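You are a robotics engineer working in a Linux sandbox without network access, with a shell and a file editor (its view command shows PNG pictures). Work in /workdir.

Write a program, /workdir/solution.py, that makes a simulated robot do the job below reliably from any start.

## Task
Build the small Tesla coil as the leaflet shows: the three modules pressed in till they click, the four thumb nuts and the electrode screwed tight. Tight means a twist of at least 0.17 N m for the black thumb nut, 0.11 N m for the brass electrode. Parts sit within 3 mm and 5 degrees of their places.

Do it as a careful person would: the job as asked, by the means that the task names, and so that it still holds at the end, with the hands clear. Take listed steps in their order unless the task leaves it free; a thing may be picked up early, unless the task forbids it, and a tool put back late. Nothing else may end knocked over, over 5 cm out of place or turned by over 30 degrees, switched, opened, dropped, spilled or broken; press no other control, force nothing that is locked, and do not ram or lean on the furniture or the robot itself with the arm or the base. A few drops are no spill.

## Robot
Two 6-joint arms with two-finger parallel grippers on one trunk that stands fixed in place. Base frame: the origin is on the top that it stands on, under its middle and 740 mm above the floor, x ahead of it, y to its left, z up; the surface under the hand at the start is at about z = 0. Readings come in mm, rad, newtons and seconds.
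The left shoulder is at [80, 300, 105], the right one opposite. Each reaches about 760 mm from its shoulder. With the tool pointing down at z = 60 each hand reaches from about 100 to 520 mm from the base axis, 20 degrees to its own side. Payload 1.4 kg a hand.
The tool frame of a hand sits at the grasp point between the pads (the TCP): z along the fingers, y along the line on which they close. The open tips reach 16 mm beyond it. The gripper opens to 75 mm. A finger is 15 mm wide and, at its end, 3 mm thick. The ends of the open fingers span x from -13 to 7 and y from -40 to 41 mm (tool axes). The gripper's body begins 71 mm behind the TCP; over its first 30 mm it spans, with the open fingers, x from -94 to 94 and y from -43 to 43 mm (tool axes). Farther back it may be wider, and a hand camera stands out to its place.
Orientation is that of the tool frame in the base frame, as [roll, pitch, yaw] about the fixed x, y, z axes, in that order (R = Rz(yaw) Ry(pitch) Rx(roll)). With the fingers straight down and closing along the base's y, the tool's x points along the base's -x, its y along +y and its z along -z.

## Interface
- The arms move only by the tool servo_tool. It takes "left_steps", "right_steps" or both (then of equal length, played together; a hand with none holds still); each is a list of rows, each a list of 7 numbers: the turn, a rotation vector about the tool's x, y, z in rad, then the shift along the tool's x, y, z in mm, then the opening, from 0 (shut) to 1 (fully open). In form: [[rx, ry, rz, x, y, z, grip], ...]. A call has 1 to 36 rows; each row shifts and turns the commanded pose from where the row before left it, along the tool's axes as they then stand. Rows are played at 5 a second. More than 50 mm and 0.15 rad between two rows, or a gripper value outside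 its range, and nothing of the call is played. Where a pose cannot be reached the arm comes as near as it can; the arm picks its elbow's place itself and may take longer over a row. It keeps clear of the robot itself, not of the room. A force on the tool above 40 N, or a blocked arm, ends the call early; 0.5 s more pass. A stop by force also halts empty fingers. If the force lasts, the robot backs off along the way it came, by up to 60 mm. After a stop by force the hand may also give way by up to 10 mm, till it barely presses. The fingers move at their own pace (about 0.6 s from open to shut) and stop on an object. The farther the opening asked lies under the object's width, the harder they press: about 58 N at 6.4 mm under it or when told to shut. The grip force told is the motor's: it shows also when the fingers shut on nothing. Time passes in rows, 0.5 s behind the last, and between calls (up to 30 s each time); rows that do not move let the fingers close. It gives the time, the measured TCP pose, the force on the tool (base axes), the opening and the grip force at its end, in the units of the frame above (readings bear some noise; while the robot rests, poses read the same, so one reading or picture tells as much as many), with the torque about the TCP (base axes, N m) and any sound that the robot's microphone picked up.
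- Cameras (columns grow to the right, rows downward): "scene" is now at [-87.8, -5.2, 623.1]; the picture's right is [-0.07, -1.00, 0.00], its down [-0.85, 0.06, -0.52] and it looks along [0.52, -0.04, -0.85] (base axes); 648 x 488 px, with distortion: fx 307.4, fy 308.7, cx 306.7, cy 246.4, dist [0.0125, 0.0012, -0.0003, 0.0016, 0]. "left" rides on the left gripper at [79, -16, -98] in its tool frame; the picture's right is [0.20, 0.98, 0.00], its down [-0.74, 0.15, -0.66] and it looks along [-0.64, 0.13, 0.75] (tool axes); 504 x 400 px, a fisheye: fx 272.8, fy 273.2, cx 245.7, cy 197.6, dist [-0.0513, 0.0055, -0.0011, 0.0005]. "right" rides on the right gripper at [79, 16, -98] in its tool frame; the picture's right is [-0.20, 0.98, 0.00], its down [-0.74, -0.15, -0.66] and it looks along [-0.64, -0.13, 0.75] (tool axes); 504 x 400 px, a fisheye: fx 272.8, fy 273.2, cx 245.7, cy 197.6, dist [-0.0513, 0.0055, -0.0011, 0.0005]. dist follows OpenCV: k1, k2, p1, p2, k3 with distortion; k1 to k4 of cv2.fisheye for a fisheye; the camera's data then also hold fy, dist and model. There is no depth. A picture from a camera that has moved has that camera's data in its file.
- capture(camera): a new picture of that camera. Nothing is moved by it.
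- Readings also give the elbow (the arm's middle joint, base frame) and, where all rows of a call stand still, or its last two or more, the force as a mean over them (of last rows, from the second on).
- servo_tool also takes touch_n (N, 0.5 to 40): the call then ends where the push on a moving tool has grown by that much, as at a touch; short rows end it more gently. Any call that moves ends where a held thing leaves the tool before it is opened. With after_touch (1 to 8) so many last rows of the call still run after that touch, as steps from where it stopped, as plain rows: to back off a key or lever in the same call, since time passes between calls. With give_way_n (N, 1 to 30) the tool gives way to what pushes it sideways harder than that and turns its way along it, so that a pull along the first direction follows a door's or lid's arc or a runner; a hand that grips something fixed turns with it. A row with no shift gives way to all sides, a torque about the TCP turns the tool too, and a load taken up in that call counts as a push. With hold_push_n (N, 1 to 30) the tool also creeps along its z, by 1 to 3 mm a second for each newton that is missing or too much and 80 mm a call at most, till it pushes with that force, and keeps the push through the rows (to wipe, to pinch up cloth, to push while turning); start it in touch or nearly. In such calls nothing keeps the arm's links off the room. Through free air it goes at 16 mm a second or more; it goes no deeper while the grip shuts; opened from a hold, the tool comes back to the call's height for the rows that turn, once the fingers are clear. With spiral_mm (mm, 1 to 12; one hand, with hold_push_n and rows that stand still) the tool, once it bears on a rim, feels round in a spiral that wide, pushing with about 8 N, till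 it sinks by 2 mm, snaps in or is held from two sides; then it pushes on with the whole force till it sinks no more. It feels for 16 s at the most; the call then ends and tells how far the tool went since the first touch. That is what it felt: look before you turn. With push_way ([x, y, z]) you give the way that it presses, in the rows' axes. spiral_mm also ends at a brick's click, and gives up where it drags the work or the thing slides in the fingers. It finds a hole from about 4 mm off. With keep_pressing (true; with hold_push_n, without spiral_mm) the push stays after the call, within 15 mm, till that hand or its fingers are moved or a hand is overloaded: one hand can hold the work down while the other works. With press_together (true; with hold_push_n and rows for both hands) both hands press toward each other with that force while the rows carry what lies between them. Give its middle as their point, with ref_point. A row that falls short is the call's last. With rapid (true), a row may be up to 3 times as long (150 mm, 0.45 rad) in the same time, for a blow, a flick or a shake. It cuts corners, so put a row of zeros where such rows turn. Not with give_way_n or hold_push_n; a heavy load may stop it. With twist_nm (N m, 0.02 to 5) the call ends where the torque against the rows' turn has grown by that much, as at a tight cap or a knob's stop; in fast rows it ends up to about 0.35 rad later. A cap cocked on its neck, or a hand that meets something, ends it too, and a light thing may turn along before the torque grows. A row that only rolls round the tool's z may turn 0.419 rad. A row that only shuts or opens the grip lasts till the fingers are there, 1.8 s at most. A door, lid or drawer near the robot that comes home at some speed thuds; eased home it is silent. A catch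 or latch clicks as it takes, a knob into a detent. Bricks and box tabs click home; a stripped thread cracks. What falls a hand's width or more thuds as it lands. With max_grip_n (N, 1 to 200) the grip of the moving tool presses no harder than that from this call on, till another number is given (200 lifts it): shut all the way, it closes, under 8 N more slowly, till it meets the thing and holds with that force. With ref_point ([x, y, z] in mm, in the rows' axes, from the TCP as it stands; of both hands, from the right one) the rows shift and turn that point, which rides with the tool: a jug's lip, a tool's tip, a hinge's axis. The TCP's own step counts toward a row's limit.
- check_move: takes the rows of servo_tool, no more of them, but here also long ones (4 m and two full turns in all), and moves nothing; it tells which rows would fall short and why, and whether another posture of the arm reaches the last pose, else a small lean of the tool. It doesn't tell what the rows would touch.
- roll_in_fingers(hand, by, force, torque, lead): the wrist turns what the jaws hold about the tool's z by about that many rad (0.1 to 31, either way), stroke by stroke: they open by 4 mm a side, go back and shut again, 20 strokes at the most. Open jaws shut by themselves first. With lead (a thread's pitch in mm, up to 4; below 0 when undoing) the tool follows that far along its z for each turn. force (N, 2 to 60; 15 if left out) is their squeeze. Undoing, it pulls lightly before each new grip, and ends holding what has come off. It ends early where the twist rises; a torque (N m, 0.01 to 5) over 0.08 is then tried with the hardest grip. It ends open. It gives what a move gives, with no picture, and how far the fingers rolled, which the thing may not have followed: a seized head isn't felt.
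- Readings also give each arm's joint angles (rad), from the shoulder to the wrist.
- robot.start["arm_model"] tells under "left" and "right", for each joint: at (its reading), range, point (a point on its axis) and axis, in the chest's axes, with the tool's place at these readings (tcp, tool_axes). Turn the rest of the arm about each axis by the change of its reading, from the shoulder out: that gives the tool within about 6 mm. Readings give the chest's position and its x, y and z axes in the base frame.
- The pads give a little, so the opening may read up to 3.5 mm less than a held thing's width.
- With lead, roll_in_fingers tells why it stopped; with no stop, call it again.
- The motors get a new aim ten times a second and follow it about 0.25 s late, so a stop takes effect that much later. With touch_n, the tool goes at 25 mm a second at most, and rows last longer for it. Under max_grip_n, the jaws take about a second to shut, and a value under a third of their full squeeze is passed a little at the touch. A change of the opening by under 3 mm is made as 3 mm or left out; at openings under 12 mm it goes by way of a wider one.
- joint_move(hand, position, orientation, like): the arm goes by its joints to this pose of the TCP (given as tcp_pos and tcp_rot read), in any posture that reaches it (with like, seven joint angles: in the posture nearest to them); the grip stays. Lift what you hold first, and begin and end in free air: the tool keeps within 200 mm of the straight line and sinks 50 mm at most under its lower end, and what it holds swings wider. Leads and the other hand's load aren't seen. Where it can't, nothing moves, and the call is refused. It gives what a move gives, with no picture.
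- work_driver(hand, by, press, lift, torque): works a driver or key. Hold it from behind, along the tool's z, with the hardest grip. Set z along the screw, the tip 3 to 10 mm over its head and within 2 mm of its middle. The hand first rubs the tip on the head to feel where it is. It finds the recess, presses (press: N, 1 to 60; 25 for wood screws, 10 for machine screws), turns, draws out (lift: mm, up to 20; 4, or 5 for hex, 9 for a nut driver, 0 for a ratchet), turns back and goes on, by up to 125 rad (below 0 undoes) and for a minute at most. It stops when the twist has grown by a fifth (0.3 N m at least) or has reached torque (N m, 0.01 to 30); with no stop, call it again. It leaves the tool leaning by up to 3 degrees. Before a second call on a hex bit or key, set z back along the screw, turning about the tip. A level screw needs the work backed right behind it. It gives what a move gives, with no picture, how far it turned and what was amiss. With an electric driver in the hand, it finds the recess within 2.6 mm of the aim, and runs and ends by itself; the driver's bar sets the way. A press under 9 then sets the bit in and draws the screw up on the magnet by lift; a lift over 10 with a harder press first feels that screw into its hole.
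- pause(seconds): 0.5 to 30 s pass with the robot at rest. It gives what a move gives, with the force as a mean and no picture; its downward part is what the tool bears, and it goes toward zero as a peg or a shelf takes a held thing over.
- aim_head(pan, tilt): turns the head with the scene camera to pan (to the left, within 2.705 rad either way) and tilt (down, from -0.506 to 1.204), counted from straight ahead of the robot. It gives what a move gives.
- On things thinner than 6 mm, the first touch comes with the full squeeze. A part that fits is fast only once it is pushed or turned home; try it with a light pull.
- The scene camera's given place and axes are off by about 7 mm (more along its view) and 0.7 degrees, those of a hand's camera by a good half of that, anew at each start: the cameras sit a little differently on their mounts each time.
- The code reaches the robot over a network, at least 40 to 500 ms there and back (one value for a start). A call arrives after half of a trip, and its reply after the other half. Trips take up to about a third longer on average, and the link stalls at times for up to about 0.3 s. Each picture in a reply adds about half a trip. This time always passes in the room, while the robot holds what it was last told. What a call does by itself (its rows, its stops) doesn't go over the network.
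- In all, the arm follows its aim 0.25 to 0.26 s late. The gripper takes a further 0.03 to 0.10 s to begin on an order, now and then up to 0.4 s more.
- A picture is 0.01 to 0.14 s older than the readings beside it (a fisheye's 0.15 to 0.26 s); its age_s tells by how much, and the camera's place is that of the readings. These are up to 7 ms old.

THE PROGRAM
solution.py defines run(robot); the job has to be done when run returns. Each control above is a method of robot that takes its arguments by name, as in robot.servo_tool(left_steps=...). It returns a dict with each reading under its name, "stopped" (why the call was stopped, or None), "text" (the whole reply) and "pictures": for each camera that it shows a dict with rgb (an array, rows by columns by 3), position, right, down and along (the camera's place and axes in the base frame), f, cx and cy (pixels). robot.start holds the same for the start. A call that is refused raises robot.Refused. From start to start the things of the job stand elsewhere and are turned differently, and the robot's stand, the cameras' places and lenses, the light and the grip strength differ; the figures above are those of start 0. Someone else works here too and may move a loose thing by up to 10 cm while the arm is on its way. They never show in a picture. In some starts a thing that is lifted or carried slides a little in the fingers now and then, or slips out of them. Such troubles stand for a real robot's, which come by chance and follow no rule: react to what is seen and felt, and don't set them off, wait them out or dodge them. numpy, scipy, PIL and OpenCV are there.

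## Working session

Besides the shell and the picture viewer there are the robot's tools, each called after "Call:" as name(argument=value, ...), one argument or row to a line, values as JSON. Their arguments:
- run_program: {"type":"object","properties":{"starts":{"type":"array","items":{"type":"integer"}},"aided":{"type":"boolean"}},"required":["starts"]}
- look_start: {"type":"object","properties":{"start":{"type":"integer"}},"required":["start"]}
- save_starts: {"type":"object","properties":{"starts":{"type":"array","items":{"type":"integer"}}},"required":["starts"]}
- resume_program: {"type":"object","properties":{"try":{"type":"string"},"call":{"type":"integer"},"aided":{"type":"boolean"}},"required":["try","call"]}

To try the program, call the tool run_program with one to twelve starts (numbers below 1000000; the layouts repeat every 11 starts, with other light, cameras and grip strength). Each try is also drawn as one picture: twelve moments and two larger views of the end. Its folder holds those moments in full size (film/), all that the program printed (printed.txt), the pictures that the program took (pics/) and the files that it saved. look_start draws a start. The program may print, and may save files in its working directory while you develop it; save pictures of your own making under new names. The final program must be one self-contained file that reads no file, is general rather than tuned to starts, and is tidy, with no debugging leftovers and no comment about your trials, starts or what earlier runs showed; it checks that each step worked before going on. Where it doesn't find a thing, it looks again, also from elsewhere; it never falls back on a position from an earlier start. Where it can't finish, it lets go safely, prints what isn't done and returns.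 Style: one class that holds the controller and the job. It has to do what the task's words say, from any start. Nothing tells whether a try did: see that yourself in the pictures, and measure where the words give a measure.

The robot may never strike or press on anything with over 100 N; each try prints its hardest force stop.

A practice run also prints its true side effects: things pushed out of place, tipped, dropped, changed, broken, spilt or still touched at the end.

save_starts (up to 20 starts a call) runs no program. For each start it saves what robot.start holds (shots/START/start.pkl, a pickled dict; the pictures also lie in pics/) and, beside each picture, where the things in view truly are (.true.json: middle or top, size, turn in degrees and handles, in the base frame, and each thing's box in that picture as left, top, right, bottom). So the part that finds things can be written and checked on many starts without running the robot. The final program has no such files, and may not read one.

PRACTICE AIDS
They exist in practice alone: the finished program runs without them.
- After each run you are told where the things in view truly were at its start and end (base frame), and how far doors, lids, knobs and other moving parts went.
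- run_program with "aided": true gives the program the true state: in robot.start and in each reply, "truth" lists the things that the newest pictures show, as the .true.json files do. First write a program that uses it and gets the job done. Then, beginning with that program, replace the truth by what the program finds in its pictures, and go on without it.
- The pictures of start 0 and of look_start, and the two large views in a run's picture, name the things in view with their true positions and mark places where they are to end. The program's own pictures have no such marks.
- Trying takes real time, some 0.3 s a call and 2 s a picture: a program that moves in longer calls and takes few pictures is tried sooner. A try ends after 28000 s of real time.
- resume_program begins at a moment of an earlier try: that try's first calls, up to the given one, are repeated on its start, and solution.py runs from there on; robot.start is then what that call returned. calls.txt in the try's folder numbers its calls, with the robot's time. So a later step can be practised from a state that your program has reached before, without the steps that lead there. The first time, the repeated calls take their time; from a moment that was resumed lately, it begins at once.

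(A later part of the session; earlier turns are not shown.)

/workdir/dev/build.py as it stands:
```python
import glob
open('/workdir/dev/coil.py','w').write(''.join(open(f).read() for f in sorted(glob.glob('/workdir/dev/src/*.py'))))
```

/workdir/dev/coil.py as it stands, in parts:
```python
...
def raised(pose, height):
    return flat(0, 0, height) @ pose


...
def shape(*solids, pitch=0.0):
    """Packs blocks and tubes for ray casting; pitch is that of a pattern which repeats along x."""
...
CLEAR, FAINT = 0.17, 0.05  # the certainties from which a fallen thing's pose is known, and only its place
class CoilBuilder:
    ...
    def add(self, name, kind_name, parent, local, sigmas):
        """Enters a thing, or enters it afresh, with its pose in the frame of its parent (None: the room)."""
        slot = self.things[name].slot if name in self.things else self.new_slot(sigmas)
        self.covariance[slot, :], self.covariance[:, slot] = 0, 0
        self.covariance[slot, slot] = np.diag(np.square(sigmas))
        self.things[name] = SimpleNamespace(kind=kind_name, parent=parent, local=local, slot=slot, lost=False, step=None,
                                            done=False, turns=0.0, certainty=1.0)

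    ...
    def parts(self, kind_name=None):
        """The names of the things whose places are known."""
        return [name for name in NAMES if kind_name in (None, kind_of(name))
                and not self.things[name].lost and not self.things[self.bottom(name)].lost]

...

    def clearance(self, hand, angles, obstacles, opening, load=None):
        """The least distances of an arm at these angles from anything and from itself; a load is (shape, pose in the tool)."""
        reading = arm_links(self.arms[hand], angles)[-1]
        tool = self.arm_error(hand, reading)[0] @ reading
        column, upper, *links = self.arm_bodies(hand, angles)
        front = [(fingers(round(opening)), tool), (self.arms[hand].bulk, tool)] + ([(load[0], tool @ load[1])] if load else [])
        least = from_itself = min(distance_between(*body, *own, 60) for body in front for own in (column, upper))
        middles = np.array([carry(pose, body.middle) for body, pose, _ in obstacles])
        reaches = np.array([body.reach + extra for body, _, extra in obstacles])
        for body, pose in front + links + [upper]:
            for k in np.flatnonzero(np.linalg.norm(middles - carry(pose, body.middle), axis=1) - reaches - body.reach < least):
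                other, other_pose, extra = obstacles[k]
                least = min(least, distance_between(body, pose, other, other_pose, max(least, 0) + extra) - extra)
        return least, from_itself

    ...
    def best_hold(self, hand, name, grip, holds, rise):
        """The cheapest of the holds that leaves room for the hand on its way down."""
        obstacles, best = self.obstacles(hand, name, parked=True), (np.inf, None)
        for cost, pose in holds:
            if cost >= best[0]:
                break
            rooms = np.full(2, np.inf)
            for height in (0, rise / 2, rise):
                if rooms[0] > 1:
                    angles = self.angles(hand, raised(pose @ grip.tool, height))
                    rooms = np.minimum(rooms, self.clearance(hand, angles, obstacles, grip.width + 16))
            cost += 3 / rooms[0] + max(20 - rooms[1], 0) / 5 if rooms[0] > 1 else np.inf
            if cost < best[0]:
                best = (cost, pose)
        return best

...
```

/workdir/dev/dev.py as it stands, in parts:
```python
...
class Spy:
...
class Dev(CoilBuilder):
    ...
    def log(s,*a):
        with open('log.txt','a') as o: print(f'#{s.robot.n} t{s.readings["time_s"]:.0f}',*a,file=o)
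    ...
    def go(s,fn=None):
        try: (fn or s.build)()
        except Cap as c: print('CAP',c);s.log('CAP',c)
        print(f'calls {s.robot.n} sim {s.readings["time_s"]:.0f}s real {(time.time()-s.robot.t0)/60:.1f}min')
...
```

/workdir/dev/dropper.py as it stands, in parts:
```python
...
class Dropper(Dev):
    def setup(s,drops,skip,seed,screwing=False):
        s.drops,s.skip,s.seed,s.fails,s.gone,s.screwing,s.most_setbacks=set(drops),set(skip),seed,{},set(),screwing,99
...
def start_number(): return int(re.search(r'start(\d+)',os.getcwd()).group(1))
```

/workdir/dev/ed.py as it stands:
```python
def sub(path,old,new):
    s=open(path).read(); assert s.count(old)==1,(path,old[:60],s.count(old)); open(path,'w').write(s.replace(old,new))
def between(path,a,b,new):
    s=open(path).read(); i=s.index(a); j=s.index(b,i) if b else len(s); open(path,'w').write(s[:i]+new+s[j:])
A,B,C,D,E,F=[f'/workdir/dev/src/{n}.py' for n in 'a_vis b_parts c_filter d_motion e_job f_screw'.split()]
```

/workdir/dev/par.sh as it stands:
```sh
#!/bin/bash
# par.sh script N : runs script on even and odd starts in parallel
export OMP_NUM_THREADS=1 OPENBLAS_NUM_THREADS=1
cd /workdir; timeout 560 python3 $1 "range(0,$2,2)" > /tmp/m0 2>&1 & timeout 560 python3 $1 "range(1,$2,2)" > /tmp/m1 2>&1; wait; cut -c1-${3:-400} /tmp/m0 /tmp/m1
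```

```bash
cd /workdir; cp -r dev/src dev/src_old7; python3 - <<'E'
import sys; sys.path.insert(0,'dev')
from ed import *
sub(D,'''    def clearance(self, hand, angles, obstacles, opening, load=None):
        """The least distances of an arm at these angles from anything and from itself; a load is (shape, pose in the tool)."""
''','''    def clearance(self, hand, angles, obstacles, opening, load=None, droop=0.0):
        """The least distances of an arm at these angles from anything and from itself.

        A load is (shape, pose in the tool). Forearm and wrist are taken to hang lower by the droop.
        """
''')
sub(D,'''        for body, pose in front + links + [upper]:
''','''        for body, pose in front + [(link, raised(at, -droop)) for link, at in links] + [upper]:
''')
sub(E,'''self.clearance(hand, angles, obstacles, grip.width + 16))''','''self.clearance(hand, angles, obstacles, grip.width + 16, droop=25))''')
E
python3 dev/build.py; (bash dev/par.sh dev/mock.py 11 300 > /tmp/mock.out 2>&1 &) ; cat > solution.py <<'E'
import sys; sys.path.insert(0,'/workdir/dev')
from dropper import *
class Fisher(Dropper):
    def next_move(s,seat):
        for n in s.parts(seat.kind):
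            if n not in s.fished and s.things[n].parent is None and seat.step in s.fish: s.fished.add(n);s.things[n].certainty=0.1;s.log('UNCLEAR',n)
        return super().next_move(seat)
def run(robot):
    k=start_number();b=Fisher(Spy(robot));b.robot.__dict__.update(minutes=13)
    step={0:0,1:1,2:2,3:0}[k]
    b.setup([step] if k>1 else [],[s for s in range(17) if s!=step],k);b.fished=set();b.fish={step} if k<2 else set()
    if k>1:
        old=b.recognise
        def rec(name,shots,spot):
            old(name,shots,spot);t=b.things[name]
            if t.certainty>CLEAR and name not in b.fished: b.fished.add(name);t.certainty=0.1;t.lost=False;b.log('UNCLEAR',name)
        b.recognise=rec
    b.go()
E
```

```text
(no output)
```

Call:
run_program(
  starts=[0,1,2,3],
  aided=true,
)

```text
start 0: the program ran to its end; ended at 173 s after 58 calls; force stops 0; side effects: none; picture: runs/035_start0/film.png
truly, at the start (base frame, mm): coil base middle [231.0, 28.0, 41.0], turned -75.0 degrees; white insulator middle [261.0, 266.0, 34.0], turned -89.0 degrees; white insulator middle [311.0, 266.0, 34.0], turned -89.0 degrees; white insulator middle [361.0, 267.0, 34.0], turned -89.0 degrees; white insulator middle [411.0, 267.0, 34.0], turned -89.0 degrees; brown deck plate middle [246.0, -190.0, 16.0], turned -87.0 degrees; red primary coil middle [283.0, -387.0, 17.0], turned -95.0 degrees; slim secondary coil middle [378.0, -109.0, 72.0], turned -95.0 degrees; brass collar middle [198.0, -369.0, 6.0], turned -61.0 degrees; small toroid middle [401.0, -234.0, 14.0], turned -86.0 degrees; finned bridge module middle [134.0, 184.0, 17.0], turned -102.0 degrees; yellow tank capacitor middle [258.0, 181.0, 17.0], turned -120.0 degrees; blue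 driver module middle [400.0, 182.0, 13.0], turned -101.0 degrees; black thumb nut middle [410.0, 369.0, 7.0], turned -144.0 degrees; black thumb nut middle [190.0, 240.0, 7.0], turned 148.0 degrees; black thumb nut middle [289.0, 337.0, 7.0], turned -163.0 degrees
truly, at the end (base frame, mm): coil base middle [231.0, 28.0, 41.0], turned -75.0 degrees; white insulator middle [261.0, 266.0, 34.0], turned -89.0 degrees; white insulator middle [311.0, 266.0, 34.0], turned -89.0 degrees; white insulator middle [361.0, 267.0, 34.0], turned -89.0 degrees; white insulator middle [411.0, 267.0, 34.0], turned -89.0 degrees; brown deck plate middle [246.0, -190.0, 16.0], turned -87.0 degrees; red primary coil middle [283.0, -387.0, 17.0], turned -95.0 degrees; slim secondary coil middle [378.0, -109.0, 72.0], turned -95.0 degrees; brass collar middle [198.0, -369.0, 6.0], turned -61.0 degrees; small toroid middle [401.0, -234.0, 14.0], turned -86.0 degrees; finned bridge module middle [134.0, 184.0, 17.0], turned -102.0 degrees; yellow tank capacitor middle [258.0, 181.0, 17.0], turned -120.0 degrees; blue driver module middle [198.0, 19.0, 31.0], turned -74.0 degrees; black thumb nut middle [410.0, 369.0, 7.0], turned -144.0 degrees; black thumb nut middle [190.0, 240.0, 7.0], turned 148.0 degrees; black thumb nut middle [289.0, 337.0, 7.0], turned -163.0 degrees
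#58 The coil is built.
calls 58 sim 172s real 4.5min

start 1: the program ran to its end; ended at 144 s after 53 calls; force stops 0; side effects: none; picture: runs/035_start1/film.png
truly, at the start (base frame, mm): coil base middle [253.0, -181.0, 41.0], turned -91.0 degrees; white insulator middle [257.0, 40.0, 34.0], turned -85.0 degrees; white insulator middle [307.0, 44.0, 34.0], turned -85.0 degrees; white insulator middle [357.0, 49.0, 34.0], turned -85.0 degrees; white insulator middle [407.0, 54.0, 34.0], turned -85.0 degrees; brown deck plate middle [260.0, -390.0, 16.0], turned -90.0 degrees; red primary coil middle [304.0, -563.0, 17.0], turned -62.0 degrees; slim secondary coil middle [420.0, -213.0, 72.0], turned -111.0 degrees; brass collar middle [139.0, -490.0, 6.0], turned -106.0 degrees; small toroid middle [465.0, -326.0, 14.0], turned -53.0 degrees; finned bridge module middle [101.0, -78.0, 17.0], turned -71.0 degrees; yellow tank capacitor middle [260.0, -41.0, 17.0], turned -108.0 degrees; blue driver module middle [312.0, -24.0, 13.0], turned -78.0 degrees; black thumb nut middle [376.0, 184.0, 7.0], turned 172.0 degrees; black thumb nut middle [374.0, 111.0, 7.0], turned -162.0 degrees; black thumb nut middle [331.0, 161.0, 7.0], turned -175.0 degrees
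truly, at the end (base frame, mm): coil base middle [253.0, -181.0, 41.0], turned -91.0 degrees; white insulator middle [257.0, 40.0, 34.0], turned -85.0 degrees; white insulator middle [307.0, 44.0, 34.0], turned -85.0 degrees; white insulator middle [357.0, 49.0, 34.0], turned -85.0 degrees; white insulator middle [407.0, 54.0, 34.0], turned -85.0 degrees; brown deck plate middle [260.0, -390.0, 16.0], turned -90.0 degrees; red primary coil middle [304.0, -563.0, 17.0], turned -62.0 degrees; slim secondary coil middle [420.0, -213.0, 72.0], turned -111.0 degrees; brass collar middle [139.0, -490.0, 6.0], turned -106.0 degrees; small toroid middle [465.0, -326.0, 14.0], turned -53.0 degrees; finned bridge module middle [101.0, -78.0, 17.0], turned -71.0 degrees; yellow tank capacitor middle [268.0, -215.0, 35.0], turned -91.0 degrees; blue driver module middle [312.0, -24.0, 13.0], turned -78.0 degrees; black thumb nut middle [376.0, 184.0, 7.0], turned 172.0 degrees; black thumb nut middle [374.0, 111.0, 7.0], turned -162.0 degrees; black thumb nut middle [331.0, 161.0, 7.0], turned -175.0 degrees
#53 The coil is built.
calls 53 sim 144s real 4.1min

start 2: the program crashed; ended at 4 s after 2 calls; force stops 0; side effects: none; picture: runs/035_start2/film.png
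truly, at the start (base frame, mm): coil base middle [299.0, -69.0, 41.0], turned -103.0 degrees; white insulator middle [215.0, 145.0, 34.0], turned -84.0 degrees; white insulator middle [264.0, 150.0, 34.0], turned -84.0 degrees; white insulator middle [314.0, 155.0, 34.0], turned -84.0 degrees; white insulator middle [364.0, 160.0, 34.0], turned -84.0 degrees; brown deck plate middle [221.0, -293.0, 16.0], turned -85.0 degrees; red primary coil middle [297.0, -443.0, 17.0], turned -106.0 degrees; slim secondary coil middle [464.0, -183.0, 72.0], turned -60.0 degrees; small toroid middle [417.0, -325.0, 14.0], turned -68.0 degrees; finned bridge module middle [136.0, 82.0, 17.0], turned -104.0 degrees; yellow tank capacitor middle [216.0, 80.0, 17.0], turned -69.0 degrees; blue driver module middle [346.0, 85.0, 13.0], turned -94.0 degrees; black thumb nut middle [392.0, 279.0, 7.0], turned 172.0 degrees; black thumb nut middle [371.0, 214.0, 7.0], turned 168.0 degrees; black thumb nut middle [153.0, 200.0, 7.0], turned 150.0 degrees; black thumb nut middle [277.0, 219.0, 7.0], turned -177.0 degrees
truly, at the end (base frame, mm): coil base middle [299.0, -69.0, 41.0], turned -103.0 degrees; white insulator middle [215.0, 145.0, 34.0], turned -84.0 degrees; white insulator middle [264.0, 150.0, 34.0], turned -84.0 degrees; white insulator middle [314.0, 155.0, 34.0], turned -84.0 degrees; white insulator middle [364.0, 160.0, 34.0], turned -84.0 degrees; brown deck plate middle [221.0, -293.0, 16.0], turned -85.0 degrees; red primary coil middle [297.0, -443.0, 17.0], turned -106.0 degrees; slim secondary coil middle [464.0, -183.0, 72.0], turned -60.0 degrees; brass collar middle [158.0, -424.0, 6.0], turned -98.0 degrees; small toroid middle [417.0, -325.0, 14.0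], turned -68.0 degrees; finned bridge module middle [136.0, 82.0, 17.0], turned -104.0 degrees; yellow tank capacitor middle [216.0, 80.0, 17.0], turned -69.0 degrees; blue driver module middle [346.0, 85.0, 13.0], turned -94.0 degrees; black thumb nut middle [392.0, 279.0, 7.0], turned 172.0 degrees; black thumb nut middle [371.0, 214.0, 7.0], turned 168.0 degrees; black thumb nut middle [153.0, 200.0, 7.0], turned 150.0 degrees
Traceback (most recent call last):
  File "solution.py", line 18, in run
    b.go()
    ~~~~^^
  File "/workdir/dev/dev.py", line 87, in go
    try: (fn or s.build)()
         ~~~~~~~~~~~~~~~^^
  File "/workdir/dev/coil.py", line 2048, in build
    while not self.attempt(self.advance):
              ~~~~~~~~~~~~^^^^^^^^^^^^^^
  File "/workdir/dev/coil.py", line 2013, in attempt
    action(*arguments)
    ~~~~~~^^^^^^^^^^^^
  File "/workdir/dev/coil.py", line 2035, in advance
    self.survey()
    ~~~~~~~~~~~^^
  File "/workdir/dev/coil.py", line 1489, in survey
    self.search_missing(self.capture("scene"), "scene")
                        ~~~~~~~~~~~~^^^^^^^^^
  File "/workdir/dev/dev.py", line 40, in capture
    v=super().capture(camera);s.cur=(v,camera);s.sights=[];s.before=s.state()
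                                                                    ~~~~~~~^^
  File "/workdir/dev/dev.py", line 46, in state
    return pickle.dumps(d)
           ~~~~~~~~~~~~^^^
AttributeError: Can't get local object 'run.<locals>.rec'

start 3: the program crashed; ended at 5 s after 2 calls; force stops 0; side effects: none; picture: runs/035_start3/film.png
truly, at the start (base frame, mm): coil base middle [309.0, -176.0, 41.0], turned -86.0 degrees; white insulator middle [129.0, 58.0, 34.0], turned -95.0 degrees; white insulator middle [179.0, 54.0, 34.0], turned -95.0 degrees; white insulator middle [229.0, 49.0, 34.0], turned -95.0 degrees; white insulator middle [279.0, 45.0, 34.0], turned -95.0 degrees; brown deck plate middle [226.0, -389.0, 16.0], turned -81.0 degrees; red primary coil middle [272.0, -572.0, 17.0], turned -92.0 degrees; slim secondary coil middle [393.0, -325.0, 72.0], turned -97.0 degrees; brass collar middle [131.0, -540.0, 6.0], turned -105.0 degrees; small toroid middle [509.0, -378.0, 14.0], turned -98.0 degrees; finned bridge module middle [119.0, -97.0, 17.0], turned -67.0 degrees; yellow tank capacitor middle [187.0, -16.0, 17.0], turned -90.0 degrees; blue driver module middle [294.0, -36.0, 13.0], turned -56.0 degrees; black thumb nut middle [374.0, 160.0, 7.0], turned 147.0 degrees; black thumb nut middle [337.0, 52.0, 7.0], turned -173.0 degrees; black thumb nut middle [313.0, 137.0, 7.0], turned 148.0 degrees
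truly, at the end (base frame, mm): coil base middle [309.0, -176.0, 41.0], turned -86.0 degrees; white insulator middle [129.0, 58.0, 34.0], turned -95.0 degrees; white insulator middle [179.0, 54.0, 34.0], turned -95.0 degrees; white insulator middle [229.0, 49.0, 34.0], turned -95.0 degrees; white insulator middle [279.0, 45.0, 34.0], turned -95.0 degrees; brown deck plate middle [226.0, -389.0, 16.0], turned -81.0 degrees; red primary coil middle [272.0, -572.0, 17.0], turned -92.0 degrees; slim secondary coil middle [393.0, -325.0, 72.0], turned -97.0 degrees; brass collar middle [131.0, -540.0, 6.0], turned -105.0 degrees; small toroid middle [509.0, -378.0, 14.0], turned -98.0 degrees; finned bridge module middle [119.0, -97.0, 17.0], turned -67.0 degrees; yellow tank capacitor middle [187.0, -16.0, 17.0], turned -90.0 degrees; blue driver module middle [294.0, -36.0, 13.0], turned -56.0 degrees; black thumb nut middle [374.0, 160.0, 7.0], turned 147.0 degrees; black thumb nut middle [337.0, 52.0, 7.0], turned -173.0 degrees; black thumb nut middle [313.0, 137.0, 7.0], turned 148.0 degrees
Traceback (most recent call last):
  File "solution.py", line 18, in run
    b.go()
    ~~~~^^
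  File "/workdir/dev/dev.py", line 87, in go
    try: (fn or s.build)()
         ~~~~~~~~~~~~~~~^^
  File "/workdir/dev/coil.py", line 2048, in build
    while not self.attempt(self.advance):
              ~~~~~~~~~~~~^^^^^^^^^^^^^^
  File "/workdir/dev/coil.py", line 2013, in attempt
    action(*arguments)
    ~~~~~~^^^^^^^^^^^^
  File "/workdir/dev/coil.py", line 2035, in advance
    self.survey()
    ~~~~~~~~~~~^^
  File "/workdir/dev/coil.py", line 1489, in survey
    self.search_missing(self.capture("scene"), "scene")
                        ~~~~~~~~~~~~^^^^^^^^^
  File "/workdir/dev/dev.py", line 40, in capture
    v=super().capture(camera);s.cur=(v,camera);s.sights=[];s.before=s.state()
                                                                    ~~~~~~~^^
  File "/workdir/dev/dev.py", line 46, in state
    return pickle.dumps(d)
           ~~~~~~~~~~~~^^^
AttributeError: Can't get local object 'run.<locals>.rec'
```

```bash
cd /workdir; grep -E "FISH|UNCLEAR|RECOG|LOWER|Setback|=====" runs/035_start0/log.txt runs/035_start1/log.txt | cut -c1-220; sleep 100; cat /tmp/mock.out
```

```text
runs/035_start0/log.txt:#12 t45 UNCLEAR driver
runs/035_start0/log.txt:#12 t45 FISH driver ('left', '6.5', 'w30', '[399.3 187.9 27.5]') 1.0s
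runs/035_start0/log.txt:#28 t81 LOWER driver [0.1 -1.7 15.7] -> [-0.3 -2.5 0.1] tilt [-0.3 0.2 0.1] True
runs/035_start0/log.txt:#35 t104 RECOGNISE driver [381 179 10] 0.53 [382 179 15] [0.00 0.00 1.00]
runs/035_start0/log.txt:#35 t104 RECOG driver [381 179 10] ('[382 179 15]', 'z', '[0.00 0.00 1.00]') 19s TRUE [([384.0, 174.0, 13.0], 0)]
runs/035_start0/log.txt:#55 t163 LOWER driver [-0.3 -0.4 13.9] -> [0.4 -0.7 -0.9] tilt [0.7 -0.8 -0.0] True
runs/035_start0/log.txt:#57 t165 ===== fill 0 driver [-0.0 0.0 0.1] real 4.4min [([198.0, 19.0, 31.0], -74.0, {'tilt': 1, 'foot_top_z': [17.0, 44.0]})]
runs/035_start1/log.txt:#12 t42 UNCLEAR tank
runs/035_start1/log.txt:#12 t42 FISH tank ('right', '7.2', 'w33', '[260.4 -44.2 31.5]') 1.9s
runs/035_start1/log.txt:#25 t68 LOWER tank [-0.8 1.3 15.0] -> [-1.2 1.3 0.1] tilt [-0.0 0.3 0.2] True
runs/035_start1/log.txt:#32 t93 RECOGNISE tank [173 -3 11] 0.51 [170 -0 19] [0.00 0.00 1.00]
runs/035_start1/log.txt:#32 t93 RECOG tank [173 -3 11] ('[170 -0 19]', 'z', '[0.00 0.00 1.00]') 19s TRUE [([170.0, 1.0, 17.0], 0)]
runs/035_start1/log.txt:#50 t136 LOWER tank [0.3 -0.2 13.5] -> [0.8 0.1 -1.5] tilt [0.0 -0.6 0.3] True
runs/035_start1/log.txt:#52 t138 ===== fill 1 tank [-0.1 -0.2 1.2] real 4.0min [([268.0, -215.0, 35.0], -91.0, {'tilt': 0, 'foot_top_z': [17.0, 52.0]})]
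```

```bash
cd /workdir; sleep 45; cat /tmp/m0 /tmp/m1 | cut -c1-300; pgrep -af mock.py
```

```text
0 calls 533 pics 180 sim 1241 cpu 94 driL tanL briL insL insL insL insL decR nutL l225 nutL l240 (travel 5s) nutL r240 nutL l240 priR secR (stop 5s) colR* (travel 4s) (travel 5s) colR torR (travel 4s) eleR <0_480_steady> [41 -3 136 -31 -59 -10] l105 
   The coil is built.
2 calls 538 pics 176 sim 1246 cpu 75 driL tanR briR (travel 4s) insR insL insR insL decR nutL r232 nutL r202 nutL r240 nutL l232 priR secR colR torR eleR <2_475_steady> (travel 5s) [-72 8 133 -50 -38 -1] r82 
   The coil is built.
4 calls 526 pics 177 sim 1165 cpu 82 driL tanR briR insR insR insR insR decR nutR (travel 6s) r195 nutL r240 nutR r247 nutL r240 priR secR colR (travel 5s) torR (travel 12s) eleR <4_463_steady> [-56 16 115 -35 27 3] r82 
   The coil is built.
6 calls 548 pics 179 sim 1179 cpu 91 driR tanR briR insR (travel 5s) insR insR insR decR (travel 7s) nutR (travel 7s) r142 nutR r127 nutR r217 nutL r240 priR (travel 4s) secR colR (travel 5s) torR (travel 4s) eleR <6_490_steady> [-56 22 107 -31 35 4] r90 
   The coil is built.
8 calls 602 pics 187 sim 1287 cpu 64 driR tanR briL insR insR insR insL decR nutR r232 nutL r240 nutR r52 nutL r240 priR secR colR (travel 4s) torR (travel 6s) eleR <8_539_steady> [-57 15 117 -34 33 4] r82 
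   The coil is built.
10 calls 519 pics 174 sim 1202 cpu 86 driL tanR briL insL insL insL (travel 19s) insL decR nutR r225 nutL l232 (travel 5s) nutL r240 nutL l240 priR secR colR torR eleR <10_466_steady> [-40 4 129 -34 50 7] r105 
   The coil is built.
1 calls 588 pics 185 sim 1243 cpu 63 driR tanR briR insR insR insR insL decR nutR r225 nutL r240 nutR r60 nutL r247 priR secR colR torR eleR <1_525_steady> [-57 18 112 -33 35 4] r82 
   The coil is built.
3 calls 546 pics 179 sim 1187 cpu 93 driR tanR briR (travel 7s) insR insR insR insR decR (travel 10s) nutR (travel 4s) r97 nutR r240 nutR r247 nutL r232 priR secR colR torR eleR <3_488_steady> [-53 21 108 -33 28 3] r90 
   The coil is built.
5 calls 539 pics 177 sim 1218 cpu 64 driR tanR briR insR insL insR insL decR nutL r142 nutL l232 (travel 5s) nutL r247 nutL l232 priR secR colR torR eleR <5_481_steady> [-45 3 131 -36 42 5] r90 
   The coil is built.
7 calls 525 pics 176 sim 1191 cpu 64 driL tanL briL insL insL insL (travel 4s) insL decL nutL l232 nutL l232 nutL l232 nutL l247 priR secL colL torR eleL <7_462_steady> [55 9 124 -37 -25 -3] l82 
   The coil is built.
9 calls 528 pics 180 sim 1187 cpu 89 driL tanL (travel 4s) briL insL insL insL insL decR nutL l225 nutL l240 nutL l240 nutL l240 priR secR (stop 22s) colR* colL (travel 5s) torR eleR <9_475_steady> [40 -6 138 -32 -57 -9] l105 
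   The coil is built.
```

```bash
cd /workdir; sed -n 1,60p dev/coil.py; grep -n "#" dev/coil.py | grep -v "# ----" | cut -c1-170; grep -n "open(\|print(\|pickle\|sys\.\|import " dev/coil.py; python3 -m pyflakes dev/coil.py 2>&1 | head
```

```text
"""Builds the small Tesla coil of the leaflet with two soft arms.

Every thing is a model of blocks and tubes whose edges are fitted to the pictures. One Kalman filter holds the
poses of the things, of the cameras and the errors of the arms' readings. Lengths are in mm, angles in rad.
"""
from collections import Counter, namedtuple
from contextlib import suppress
from functools import cache, lru_cache
from itertools import groupby, product
from types import SimpleNamespace

import cv2
import numpy as np
from scipy.sparse.csgraph import dijkstra
from scipy.spatial.transform import Rotation

# ---------------------------------------------------------------- frames


def frame(position=(0, 0, 0), turn=(0, 0, 0)):
    """A 4 x 4 pose from a position and a rotation vector."""
    pose = np.eye(4)
    pose[:3, :3] = cv2.Rodrigues(np.array(turn, float))[0]
    pose[:3, 3] = position
    return pose


def flat(x, y, z=0.0, yaw=0.0):
    return frame((x, y, z), (0, 0, yaw))


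def inverse(pose):
    out = np.eye(4)
    out[:3, :3] = pose[:3, :3].T
    out[:3, 3] = -out[:3, :3] @ pose[:3, 3]
    return out


def carry(pose, points):
    return np.asarray(points, float) @ pose[:3, :3].T + pose[:3, 3]


def carry_many(poses, points):
    return points @ np.swapaxes(poses[..., :3, :3], -1, -2) + poses[..., None, :3, 3]


def turn_of(pose):
    return Rotation.from_matrix(pose[:3, :3]).as_rotvec()


def yaw_of(pose):
    return np.arctan2(pose[1, 0] - pose[0, 1], pose[0, 0] + pose[1, 1])


def nudge(pose, step, about=None):
    """The pose shifted by step[:3] and turned by step[3:] about a point (its origin), in outer axes."""
    about = pose[:3, 3] if about is None else about
    return frame(about + step[:3], step[3:]) @ frame(-about) @ pose


100:# A solid's colour may be a pair: that of its other faces and that of those which look up, as with shiny metal.
103:Ring = namedtuple("Ring", Tube._fields)  # the torus that fills such a tube
108:UNSEEN = (np.nan,) * 3  # the colour of a solid that hides things but gives no edges
275:Shot = namedtuple("Shot", "view camera scene clutter")  # a picture, the camera's pose, what is known in it and what is not
492:        if hop:  # a pattern that repeats also fits some pitches aside
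503:            # The seventh unknown is the glow by which bright faces seem to spread over dark ones.
626:HOVER, STAND_OFF = 22.0, 85.0  # how far a hand stays over a thing, or beside it, before it closes in
684:PINS = {"driver": (5, 24, 14), "tank": (6, 34, 16), "bridge": (7, 40, 24)}  # pins in a row, its length, the gap between rows
687:# The ways in which things come to lie when they fall, in quarter turns about x and y.
742:# A seat: where a kind of thing goes on its parent; how far over it the foot meets the parent; how far over it the
743:# thing rests before it is screwed down, and the twist to which that is done.
859:RESTS = [(280, 300, 420, 0, 1.35), (230, 160, 420, -0.7, 1.35), (250, 345, 420, 0.2, 1.35)]  # x, y, z, yaw, lean
860:OUTLOOKS = [(-0.9, 0), (0, 0), (0.9, 0), (-1.3, -1.2), (0.3, -1.4), (-0.3, 1.4), (1.2, 1.2)]  # an arm's swing and its hand's roll
863:# A grip: the tool's pose in the thing's frame, the width gripped, the opening with which to come, and a cost.
865:# A plan: a thing's poses where it is taken and put (None: anywhere), and the height from which the hand comes down to it.
886:        touch = (16 + np.clip((height - spec.top) / np.cos(lean), -16, 12)) / 2  # the middle of the pads' touch, along z
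912:# An arm's errors: a shift and a turn at each joint, the joints' sag under gravity, and a passing wobble of the tool.
918:SLIDE = np.array([4.0, 0.3, 4.0, 0.01, 0.12, 0.01])  # how far a thing may slide and tilt between the pads
919:CLEAR, FAINT = 0.17, 0.05  # the certainties from which a fallen thing's pose is known, and only its place
932:        self.barred, self.inspected = [], []  # postures that a hand did not get to; spots at which a lost thing was sought
933:        self.misses = Counter()  # how often in a row a hand went for a thing in vain
946:        (_, right), (far, _) = self.table  # it stands in a corner of the room
1111:        if camera in HANDS:  # the fingers are not to be taken for dark things
1721:        thing.lost = True  # unless the fingers have it
2047:        left = []  # how many seats were not done at each setback
6:from collections import Counter, namedtuple
7:from contextlib import suppress
8:from functools import cache, lru_cache
9:from itertools import groupby, product
10:from types import SimpleNamespace
12:import cv2
13:import numpy as np
14:from scipy.sparse.csgraph import dijkstra
15:from scipy.spatial.transform import Rotation
2022:        print(text)
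python3.13: No module named pyflakes
```

```bash
cd /workdir; cp dev/coil.py solution.py; cp solution.py dev/final_v1.py; python3 -c "
import ast;ast.parse(open('solution.py').read());print('ok')"
```

```text
ok
```

Call:
run_program(
  starts=[27,30,32,37],
)

```text
start 27: the program ran to its end; ended at 1321 s after 578 calls; force stops 0; side effects: none; picture: runs/036_start27/film.png
truly, at the start (base frame, mm): coil base middle [268.0, -83.0, 41.0], turned -82.0 degrees; white insulator middle [163.0, 182.0, 34.0], turned -98.0 degrees; white insulator middle [213.0, 175.0, 34.0], turned -98.0 degrees; white insulator middle [262.0, 168.0, 34.0], turned -98.0 degrees; white insulator middle [312.0, 161.0, 34.0], turned -98.0 degrees; brown deck plate middle [217.0, -300.0, 16.0], turned -87.0 degrees; red primary coil middle [408.0, -359.0, 17.0], turned -118.0 degrees; slim secondary coil middle [413.0, -164.0, 72.0], turned -114.0 degrees; brass collar middle [336.0, -370.0, 6.0], turned -95.0 degrees; small toroid middle [511.0, -228.0, 14.0], turned -88.0 degrees; finned bridge module middle [127.0, 47.0, 17.0], turned -114.0 degrees; yellow tank capacitor middle [296.0, 73.0, 17.0], turned -79.0 degrees; blue driver module middle [243.0, 87.0, 13.0], turned -84.0 degrees; black thumb nut middle [373.0, 260.0, 7.0], turned -155.0 degrees; black thumb nut middle [224.0, 285.0, 7.0], turned -170.0 degrees; black thumb nut middle [301.0, 258.0, 7.0], turned 149.0 degrees
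truly, at the end (base frame, mm): coil base middle [268.0, -83.0, 41.0], turned -82.0 degrees; white insulator middle [201.0, -17.0, 38.0], turned 133.0 degrees; white insulator middle [220.0, -164.0, 38.0], turned -124.0 degrees; white insulator middle [316.0, -2.0, 38.0], turned -116.0 degrees; white insulator middle [336.0, -149.0, 38.0], turned -138.0 degrees; brown deck plate middle [267.0, -83.0, 77.0], turned -83.0 degrees; red primary coil middle [267.0, -84.0, 84.0], turned -72.0 degrees; slim secondary coil middle [267.0, -83.0, 145.0], turned -102.0 degrees; small toroid middle [266.0, -83.0, 206.0], turned -76.0 degrees; finned bridge module middle [280.0, -49.0, 35.0], turned -82.0 degrees; yellow tank capacitor middle [288.0, -114.0, 35.0], turned -82.0 degrees; blue driver module middle [234.0, -87.0, 31.0], turned -82.0 degrees; black thumb nut middle [317.0, -1.0, 73.0], turned 139.0 degrees; black thumb nut middle [200.0, -17.0, 73.0], turned 58.0 degrees; black thumb nut middle [219.0, -164.0, 73.0], turned -179.0 degrees; brass electrode middle [267.0, -83.0, 229.0], turned -139.0 degrees
The coil is built.

start 30: the program ran to its end; ended at 1440 s after 656 calls; force stops 0; side effects: none; picture: runs/036_start30/film.png
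truly, at the start (base frame, mm): coil base middle [242.0, -162.0, 41.0], turned -96.0 degrees; white insulator middle [253.0, 74.0, 34.0], turned -99.0 degrees; white insulator middle [302.0, 66.0, 34.0], turned -99.0 degrees; white insulator middle [352.0, 59.0, 34.0], turned -99.0 degrees; white insulator middle [401.0, 51.0, 34.0], turned -99.0 degrees; brown deck plate middle [202.0, -373.0, 16.0], turned -86.0 degrees; red primary coil middle [334.0, -463.0, 17.0], turned -103.0 degrees; slim secondary coil middle [400.0, -222.0, 72.0], turned -104.0 degrees; brass collar middle [125.0, -499.0, 6.0], turned -123.0 degrees; small toroid middle [482.0, -421.0, 14.0], turned -60.0 degrees; finned bridge module middle [127.0, -101.0, 17.0], turned -90.0 degrees; yellow tank capacitor middle [165.0, -17.0, 17.0], turned -87.0 degrees; blue driver module middle [273.0, -18.0, 13.0], turned -81.0 degrees; black thumb nut middle [291.0, 191.0, 7.0], turned -161.0 degrees; black thumb nut middle [321.0, 137.0, 7.0], turned 170.0 degrees; black thumb nut middle [174.0, 50.0, 7.0], turned 164.0 degrees
truly, at the end (base frame, mm): coil base middle [244.0, -165.0, 41.0], turned -93.0 degrees; white insulator middle [181.0, -235.0, 38.0], turned -158.0 degrees; white insulator middle [308.0, -95.0, 38.0], turned -94.0 degrees; white insulator middle [299.0, -242.0, 38.0], turned -142.0 degrees; white insulator middle [189.0, -88.0, 38.0], turned -127.0 degrees; brown deck plate middle [244.0, -166.0, 77.0], turned -93.0 degrees; red primary coil middle [243.0, -166.0, 84.0], turned -8.0 degrees; slim secondary coil middle [243.0, -166.0, 145.0], turned -102.0 degrees; small toroid middle [243.0, -166.0, 206.0], turned -15.0 degrees; finned bridge module middle [262.0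, -134.0, 35.0], turned -93.0 degrees; yellow tank capacitor middle [259.0, -200.0, 35.0], turned -93.0 degrees; blue driver module middle [210.0, -163.0, 31.0], turned -94.0 degrees; black thumb nut middle [190.0, -88.0, 73.0], turned 110.0 degrees; black thumb nut middle [308.0, -95.0, 73.0], turned 103.0 degrees; black thumb nut middle [181.0, -235.0, 73.0], turned -67.0 degrees; brass electrode middle [243.0, -166.0, 229.0], turned -158.0 degrees
The coil is built.

start 32: the program ran to its end; ended at 1433 s after 606 calls; force stops 0; side effects: none; picture: runs/036_start32/film.png
truly, at the start (base frame, mm): coil base middle [287.0, -67.0, 41.0], turned -85.0 degrees; white insulator middle [203.0, 173.0, 34.0], turned -96.0 degrees; white insulator middle [252.0, 168.0, 34.0], turned -96.0 degrees; white insulator middle [302.0, 163.0, 34.0], turned -96.0 degrees; white insulator middle [352.0, 157.0, 34.0], turned -96.0 degrees; brown deck plate middle [257.0, -296.0, 16.0], turned -92.0 degrees; red primary coil middle [322.0, -474.0, 17.0], turned -104.0 degrees; slim secondary coil middle [383.0, -232.0, 72.0], turned -96.0 degrees; small toroid middle [509.0, -309.0, 14.0], turned -81.0 degrees; finned bridge module middle [158.0, -17.0, 17.0], turned -65.0 degrees; yellow tank capacitor middle [248.0, 82.0, 17.0], turned -92.0 degrees; blue driver module middle [387.0, 93.0, 13.0], turned -58.0 degrees; black thumb nut middle [393.0, 249.0, 7.0], turned -157.0 degrees; black thumb nut middle [238.0, 286.0, 7.0], turned -170.0 degrees; black thumb nut middle [154.0, 230.0, 7.0], turned 148.0 degrees; black thumb nut middle [102.0, 158.0, 7.0], turned 156.0 degrees
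truly, at the end (base frame, mm): coil base middle [287.0, -67.0, 41.0], turned -85.0 degrees; white insulator middle [221.0, 2.0, 38.0], turned -141.0 degrees; white insulator middle [235.0, -145.0, 38.0], turned -126.0 degrees; white insulator middle [340.0, 11.0, 38.0], turned -119.0 degrees; white insulator middle [352.0, -135.0, 38.0], turned -130.0 degrees; brown deck plate middle [287.0, -66.0, 77.0], turned 95.0 degrees; red primary coil middle [287.0, -66.0, 84.0], turned -46.0 degrees; slim secondary coil middle [287.0, -66.0, 145.0], turned -53.0 degrees; small toroid middle [287.0, -66.0, 206.0], turned 38.0 degrees; finned bridge module middle [300.0, -33.0, 35.0], turned -85.0 degrees; yellow tank capacitor middle [306.0, -99.0, 35.0], turned -85.0 degrees; blue driver module middle [253.0, -69.0, 31.0], turned -86.0 degrees; black thumb nut middle [339.0, 12.0, 73.0], turned 132.0 degrees; black thumb nut middle [222.0, 2.0, 73.0], turned 74.0 degrees; black thumb nut middle [234.0, -145.0, 73.0], turned -75.0 degrees; black thumb nut middle [352.0, -135.0, 73.0], turned 54.0 degrees
Setback: the primary has been moved.
The coil is built.

start 37: the program ran to its end; ended at 1373 s after 614 calls; force stops 0; side effects: none; picture: runs/036_start37/film.png
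truly, at the start (base frame, mm): coil base middle [278.0, -162.0, 41.0], turned -83.0 degrees; white insulator middle [179.0, 67.0, 34.0], turned -85.0 degrees; white insulator middle [229.0, 71.0, 34.0], turned -85.0 degrees; white insulator middle [279.0, 75.0, 34.0], turned -85.0 degrees; white insulator middle [329.0, 80.0, 34.0], turned -85.0 degrees; brown deck plate middle [222.0, -375.0, 16.0], turned -84.0 degrees; red primary coil middle [289.0, -544.0, 17.0], turned -122.0 degrees; slim secondary coil middle [408.0, -209.0, 72.0], turned -97.0 degrees; brass collar middle [213.0, -517.0, 6.0], turned -88.0 degrees; small toroid middle [474.0, -383.0, 14.0], turned -114.0 degrees; finned bridge module middle [139.0, -45.0, 17.0], turned -67.0 degrees; yellow tank capacitor middle [262.0, 6.0, 17.0], turned -85.0 degrees; blue driver module middle [401.0, -129.0, 13.0], turned -54.0 degrees; black thumb nut middle [402.0, 77.0, 7.0], turned -151.0 degrees; black thumb nut middle [251.0, 176.0, 7.0], turned -178.0 degrees; black thumb nut middle [358.0, 158.0, 7.0], turned 165.0 degrees
truly, at the end (base frame, mm): coil base middle [278.0, -162.0, 41.0], turned -82.0 degrees; white insulator middle [230.0, -244.0, 38.0], turned -135.0 degrees; white insulator middle [210.0, -97.0, 38.0], turned -101.0 degrees; white insulator middle [327.0, -82.0, 38.0], turned -97.0 degrees; brown deck plate middle [279.0, -163.0, 77.0], turned -83.0 degrees; red primary coil middle [278.0, -163.0, 84.0], turned -30.0 degrees; slim secondary coil middle [278.0, -164.0, 145.0], turned -83.0 degrees; small toroid middle [278.0, -164.0, 206.0], turned -69.0 degrees; finned bridge module middle [290.0, -129.0, 35.0], turned -82.0 degrees; yellow tank capacitor middle [298.0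, -194.0, 35.0], turned -83.0 degrees; blue driver module middle [245.0, -167.0, 31.0], turned -83.0 degrees; black thumb nut middle [210.0, -97.0, 73.0], turned 126.0 degrees; black thumb nut middle [327.0, -81.0, 73.0], turned 110.0 degrees; black thumb nut middle [229.0, -244.0, 73.0], turned 85.0 degrees; brass electrode middle [278.0, -164.0, 229.0], turned -150.0 degrees
Setback: the bridge has been moved.
Setback: the bridge has been moved.
The coil is built.
```

```bash
cd /workdir; ls runs/036_start32 runs/036_start32/film; head -5 runs/036_start32/calls.txt; tail -22 runs/036_start32/calls.txt | cut -c1-220
```

```text
runs/036_start32:
calls.txt
film
film.png
pics
printed.txt
solution.py

runs/036_start32/film:
00_0s.png
01_56s.png
02_124s.png
03_192s.png
04_281s.png
05_424s.png
06_620s.png
07_734s.png
08_894s.png
09_1067s.png
10_1238s.png
11_1433s.png
1 4.0 s servo_tool
2 4.2 s capture
3 22.3 s servo_tool
4 24.8 s servo_tool
5 25.0 s capture
585 1381.6 s servo_tool
586 1381.9 s capture
587 1385.4 s servo_tool
588 1387.5 s servo_tool
589 1390.3 s servo_tool
590 1392.5 s servo_tool
591 1395.4 s servo_tool
592 1397.6 s servo_tool
593 1398.0 s capture
594 1401.5 s servo_tool
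595 1403.7 s servo_tool
596 1406.6 s servo_tool
597 1408.8 s servo_tool
598 1411.3 s servo_tool
599 1413.0 s servo_tool
600 1413.2 s capture
601 1416.7 s servo_tool
602 1418.3 s servo_tool
603 1419.6 s servo_tool
604 1421.8 s servo_tool
605 1427.0 s servo_tool
606 1432.4 s servo_tool
```

View /workdir/runs/036_start32/film.png

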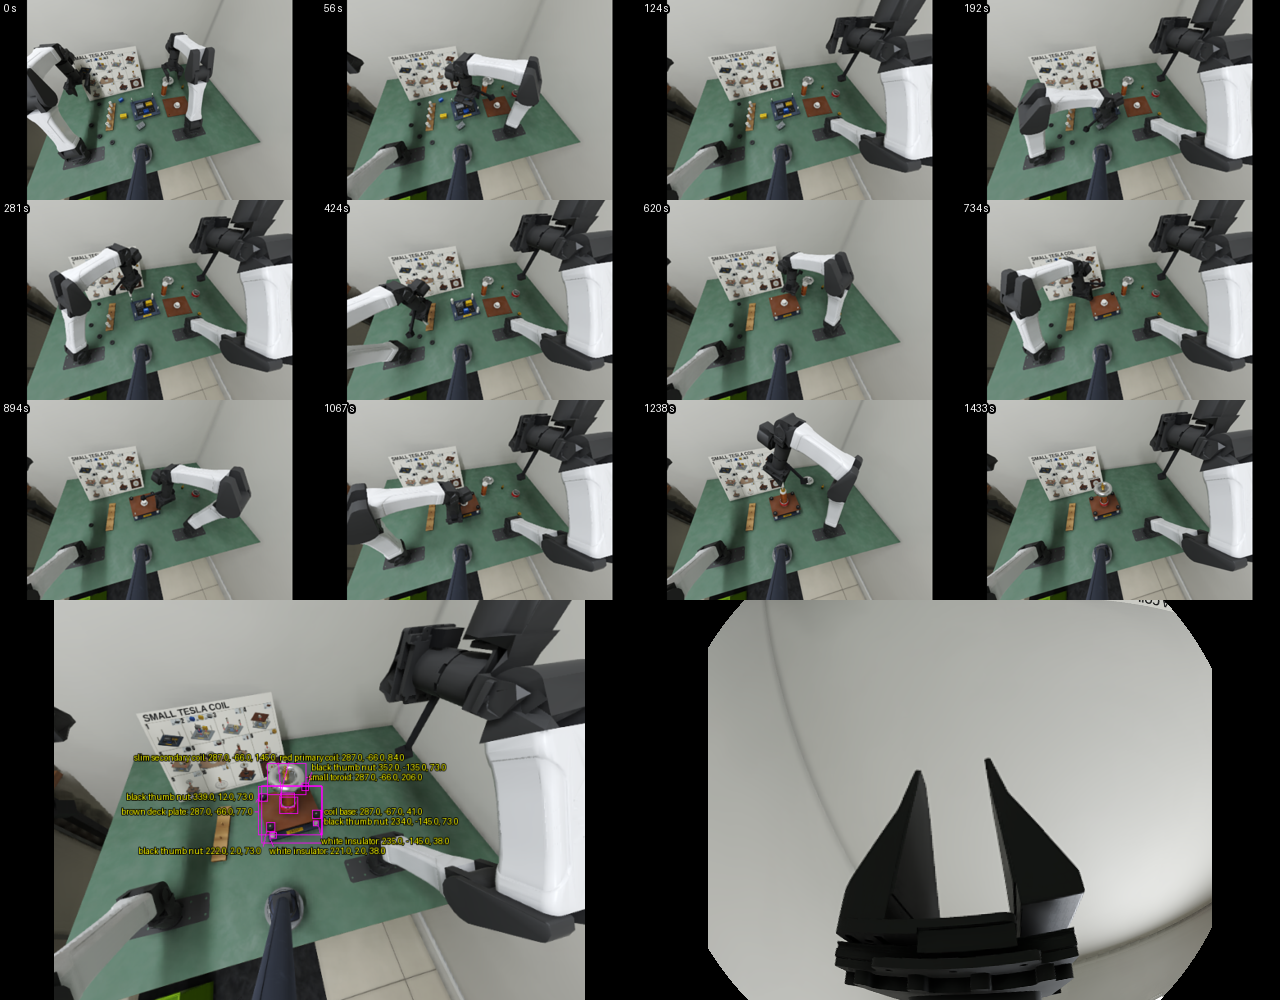

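```bash
cd /workdir; ls runs/036_start32/pics | grep png | tail -5; ls runs/036_start32/pics | grep -c png; python3 - <<'E'
import glob,cv2,numpy as np
ims=[]
for s in (27,30,32,37):
    p=sorted(glob.glob(f'runs/036_start{s}/pics/*.png'))
    ims.append(cv2.imread(p[-1]))
    print(p[-1])
sc=[]
for s in (27,30,32,37):
    p=sorted(glob.glob(f'runs/036_start{s}/film/*.png'))[-1];im=cv2.imread(p);print(im.shape)
    h,w=im.shape[:2]
    c={27:(335,235),30:(365,250),32:(305,235),37:(360,230)}[s]
    sc.append(cv2.resize(im[c[1]-100:c[1]+80,c[0]-110:c[0]+110],(420,340),interpolation=cv2.INTER_CUBIC))
cv2.imwrite('v/a.png',np.vstack([np.hstack([cv2.resize(i,(420,333)) for i in ims]),np.hstack(sc)]))
E
grep -h "===== fill [0127] " runs/03[0-2]_start*/log.txt | sed -E 's/real [0-9.]+min//' | cut -c1-150 | awk 'length>70' | head -30
```

```text
619_right.png
627_right.png
634_right.png
641_right.png
648_right.png
180
runs/036_start27/pics/619_right.png
runs/036_start30/pics/697_right.png
runs/036_start32/pics/648_right.png
runs/036_start37/pics/655_right.png
(400, 640, 3)
(400, 640, 3)
(400, 640, 3)
(400, 640, 3)
#122 t295 ===== fill 7 deck [-0.2 -0.2 0.6]  [([277.0, -161.0, 78.0], -83.0, {'tilt': 0, 'foot_top_z': [62.0, 93.0]})]
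#125 t334 ===== fill 7 deck [0.0 0.0 0.7]  [([267.0, 125.0, 78.0], -100.0, {'tilt': 0, 'foot_top_z': [62.0, 93.0]})]
#105 t285 ===== fill 1 tank [-0.2 -0.4 0.9]  [([255.0, -198.0, 35.0], -96.0, {'tilt': 0, 'foot_top_z': [17.0, 52.0]})]
#145 t406 ===== fill 2 bridge [-0.3 -1.0 -0.3]  [([261.0, -132.0, 35.0], -96.0, {'tilt': 0, 'foot_top_z': [18.0, 52.0]})]
```

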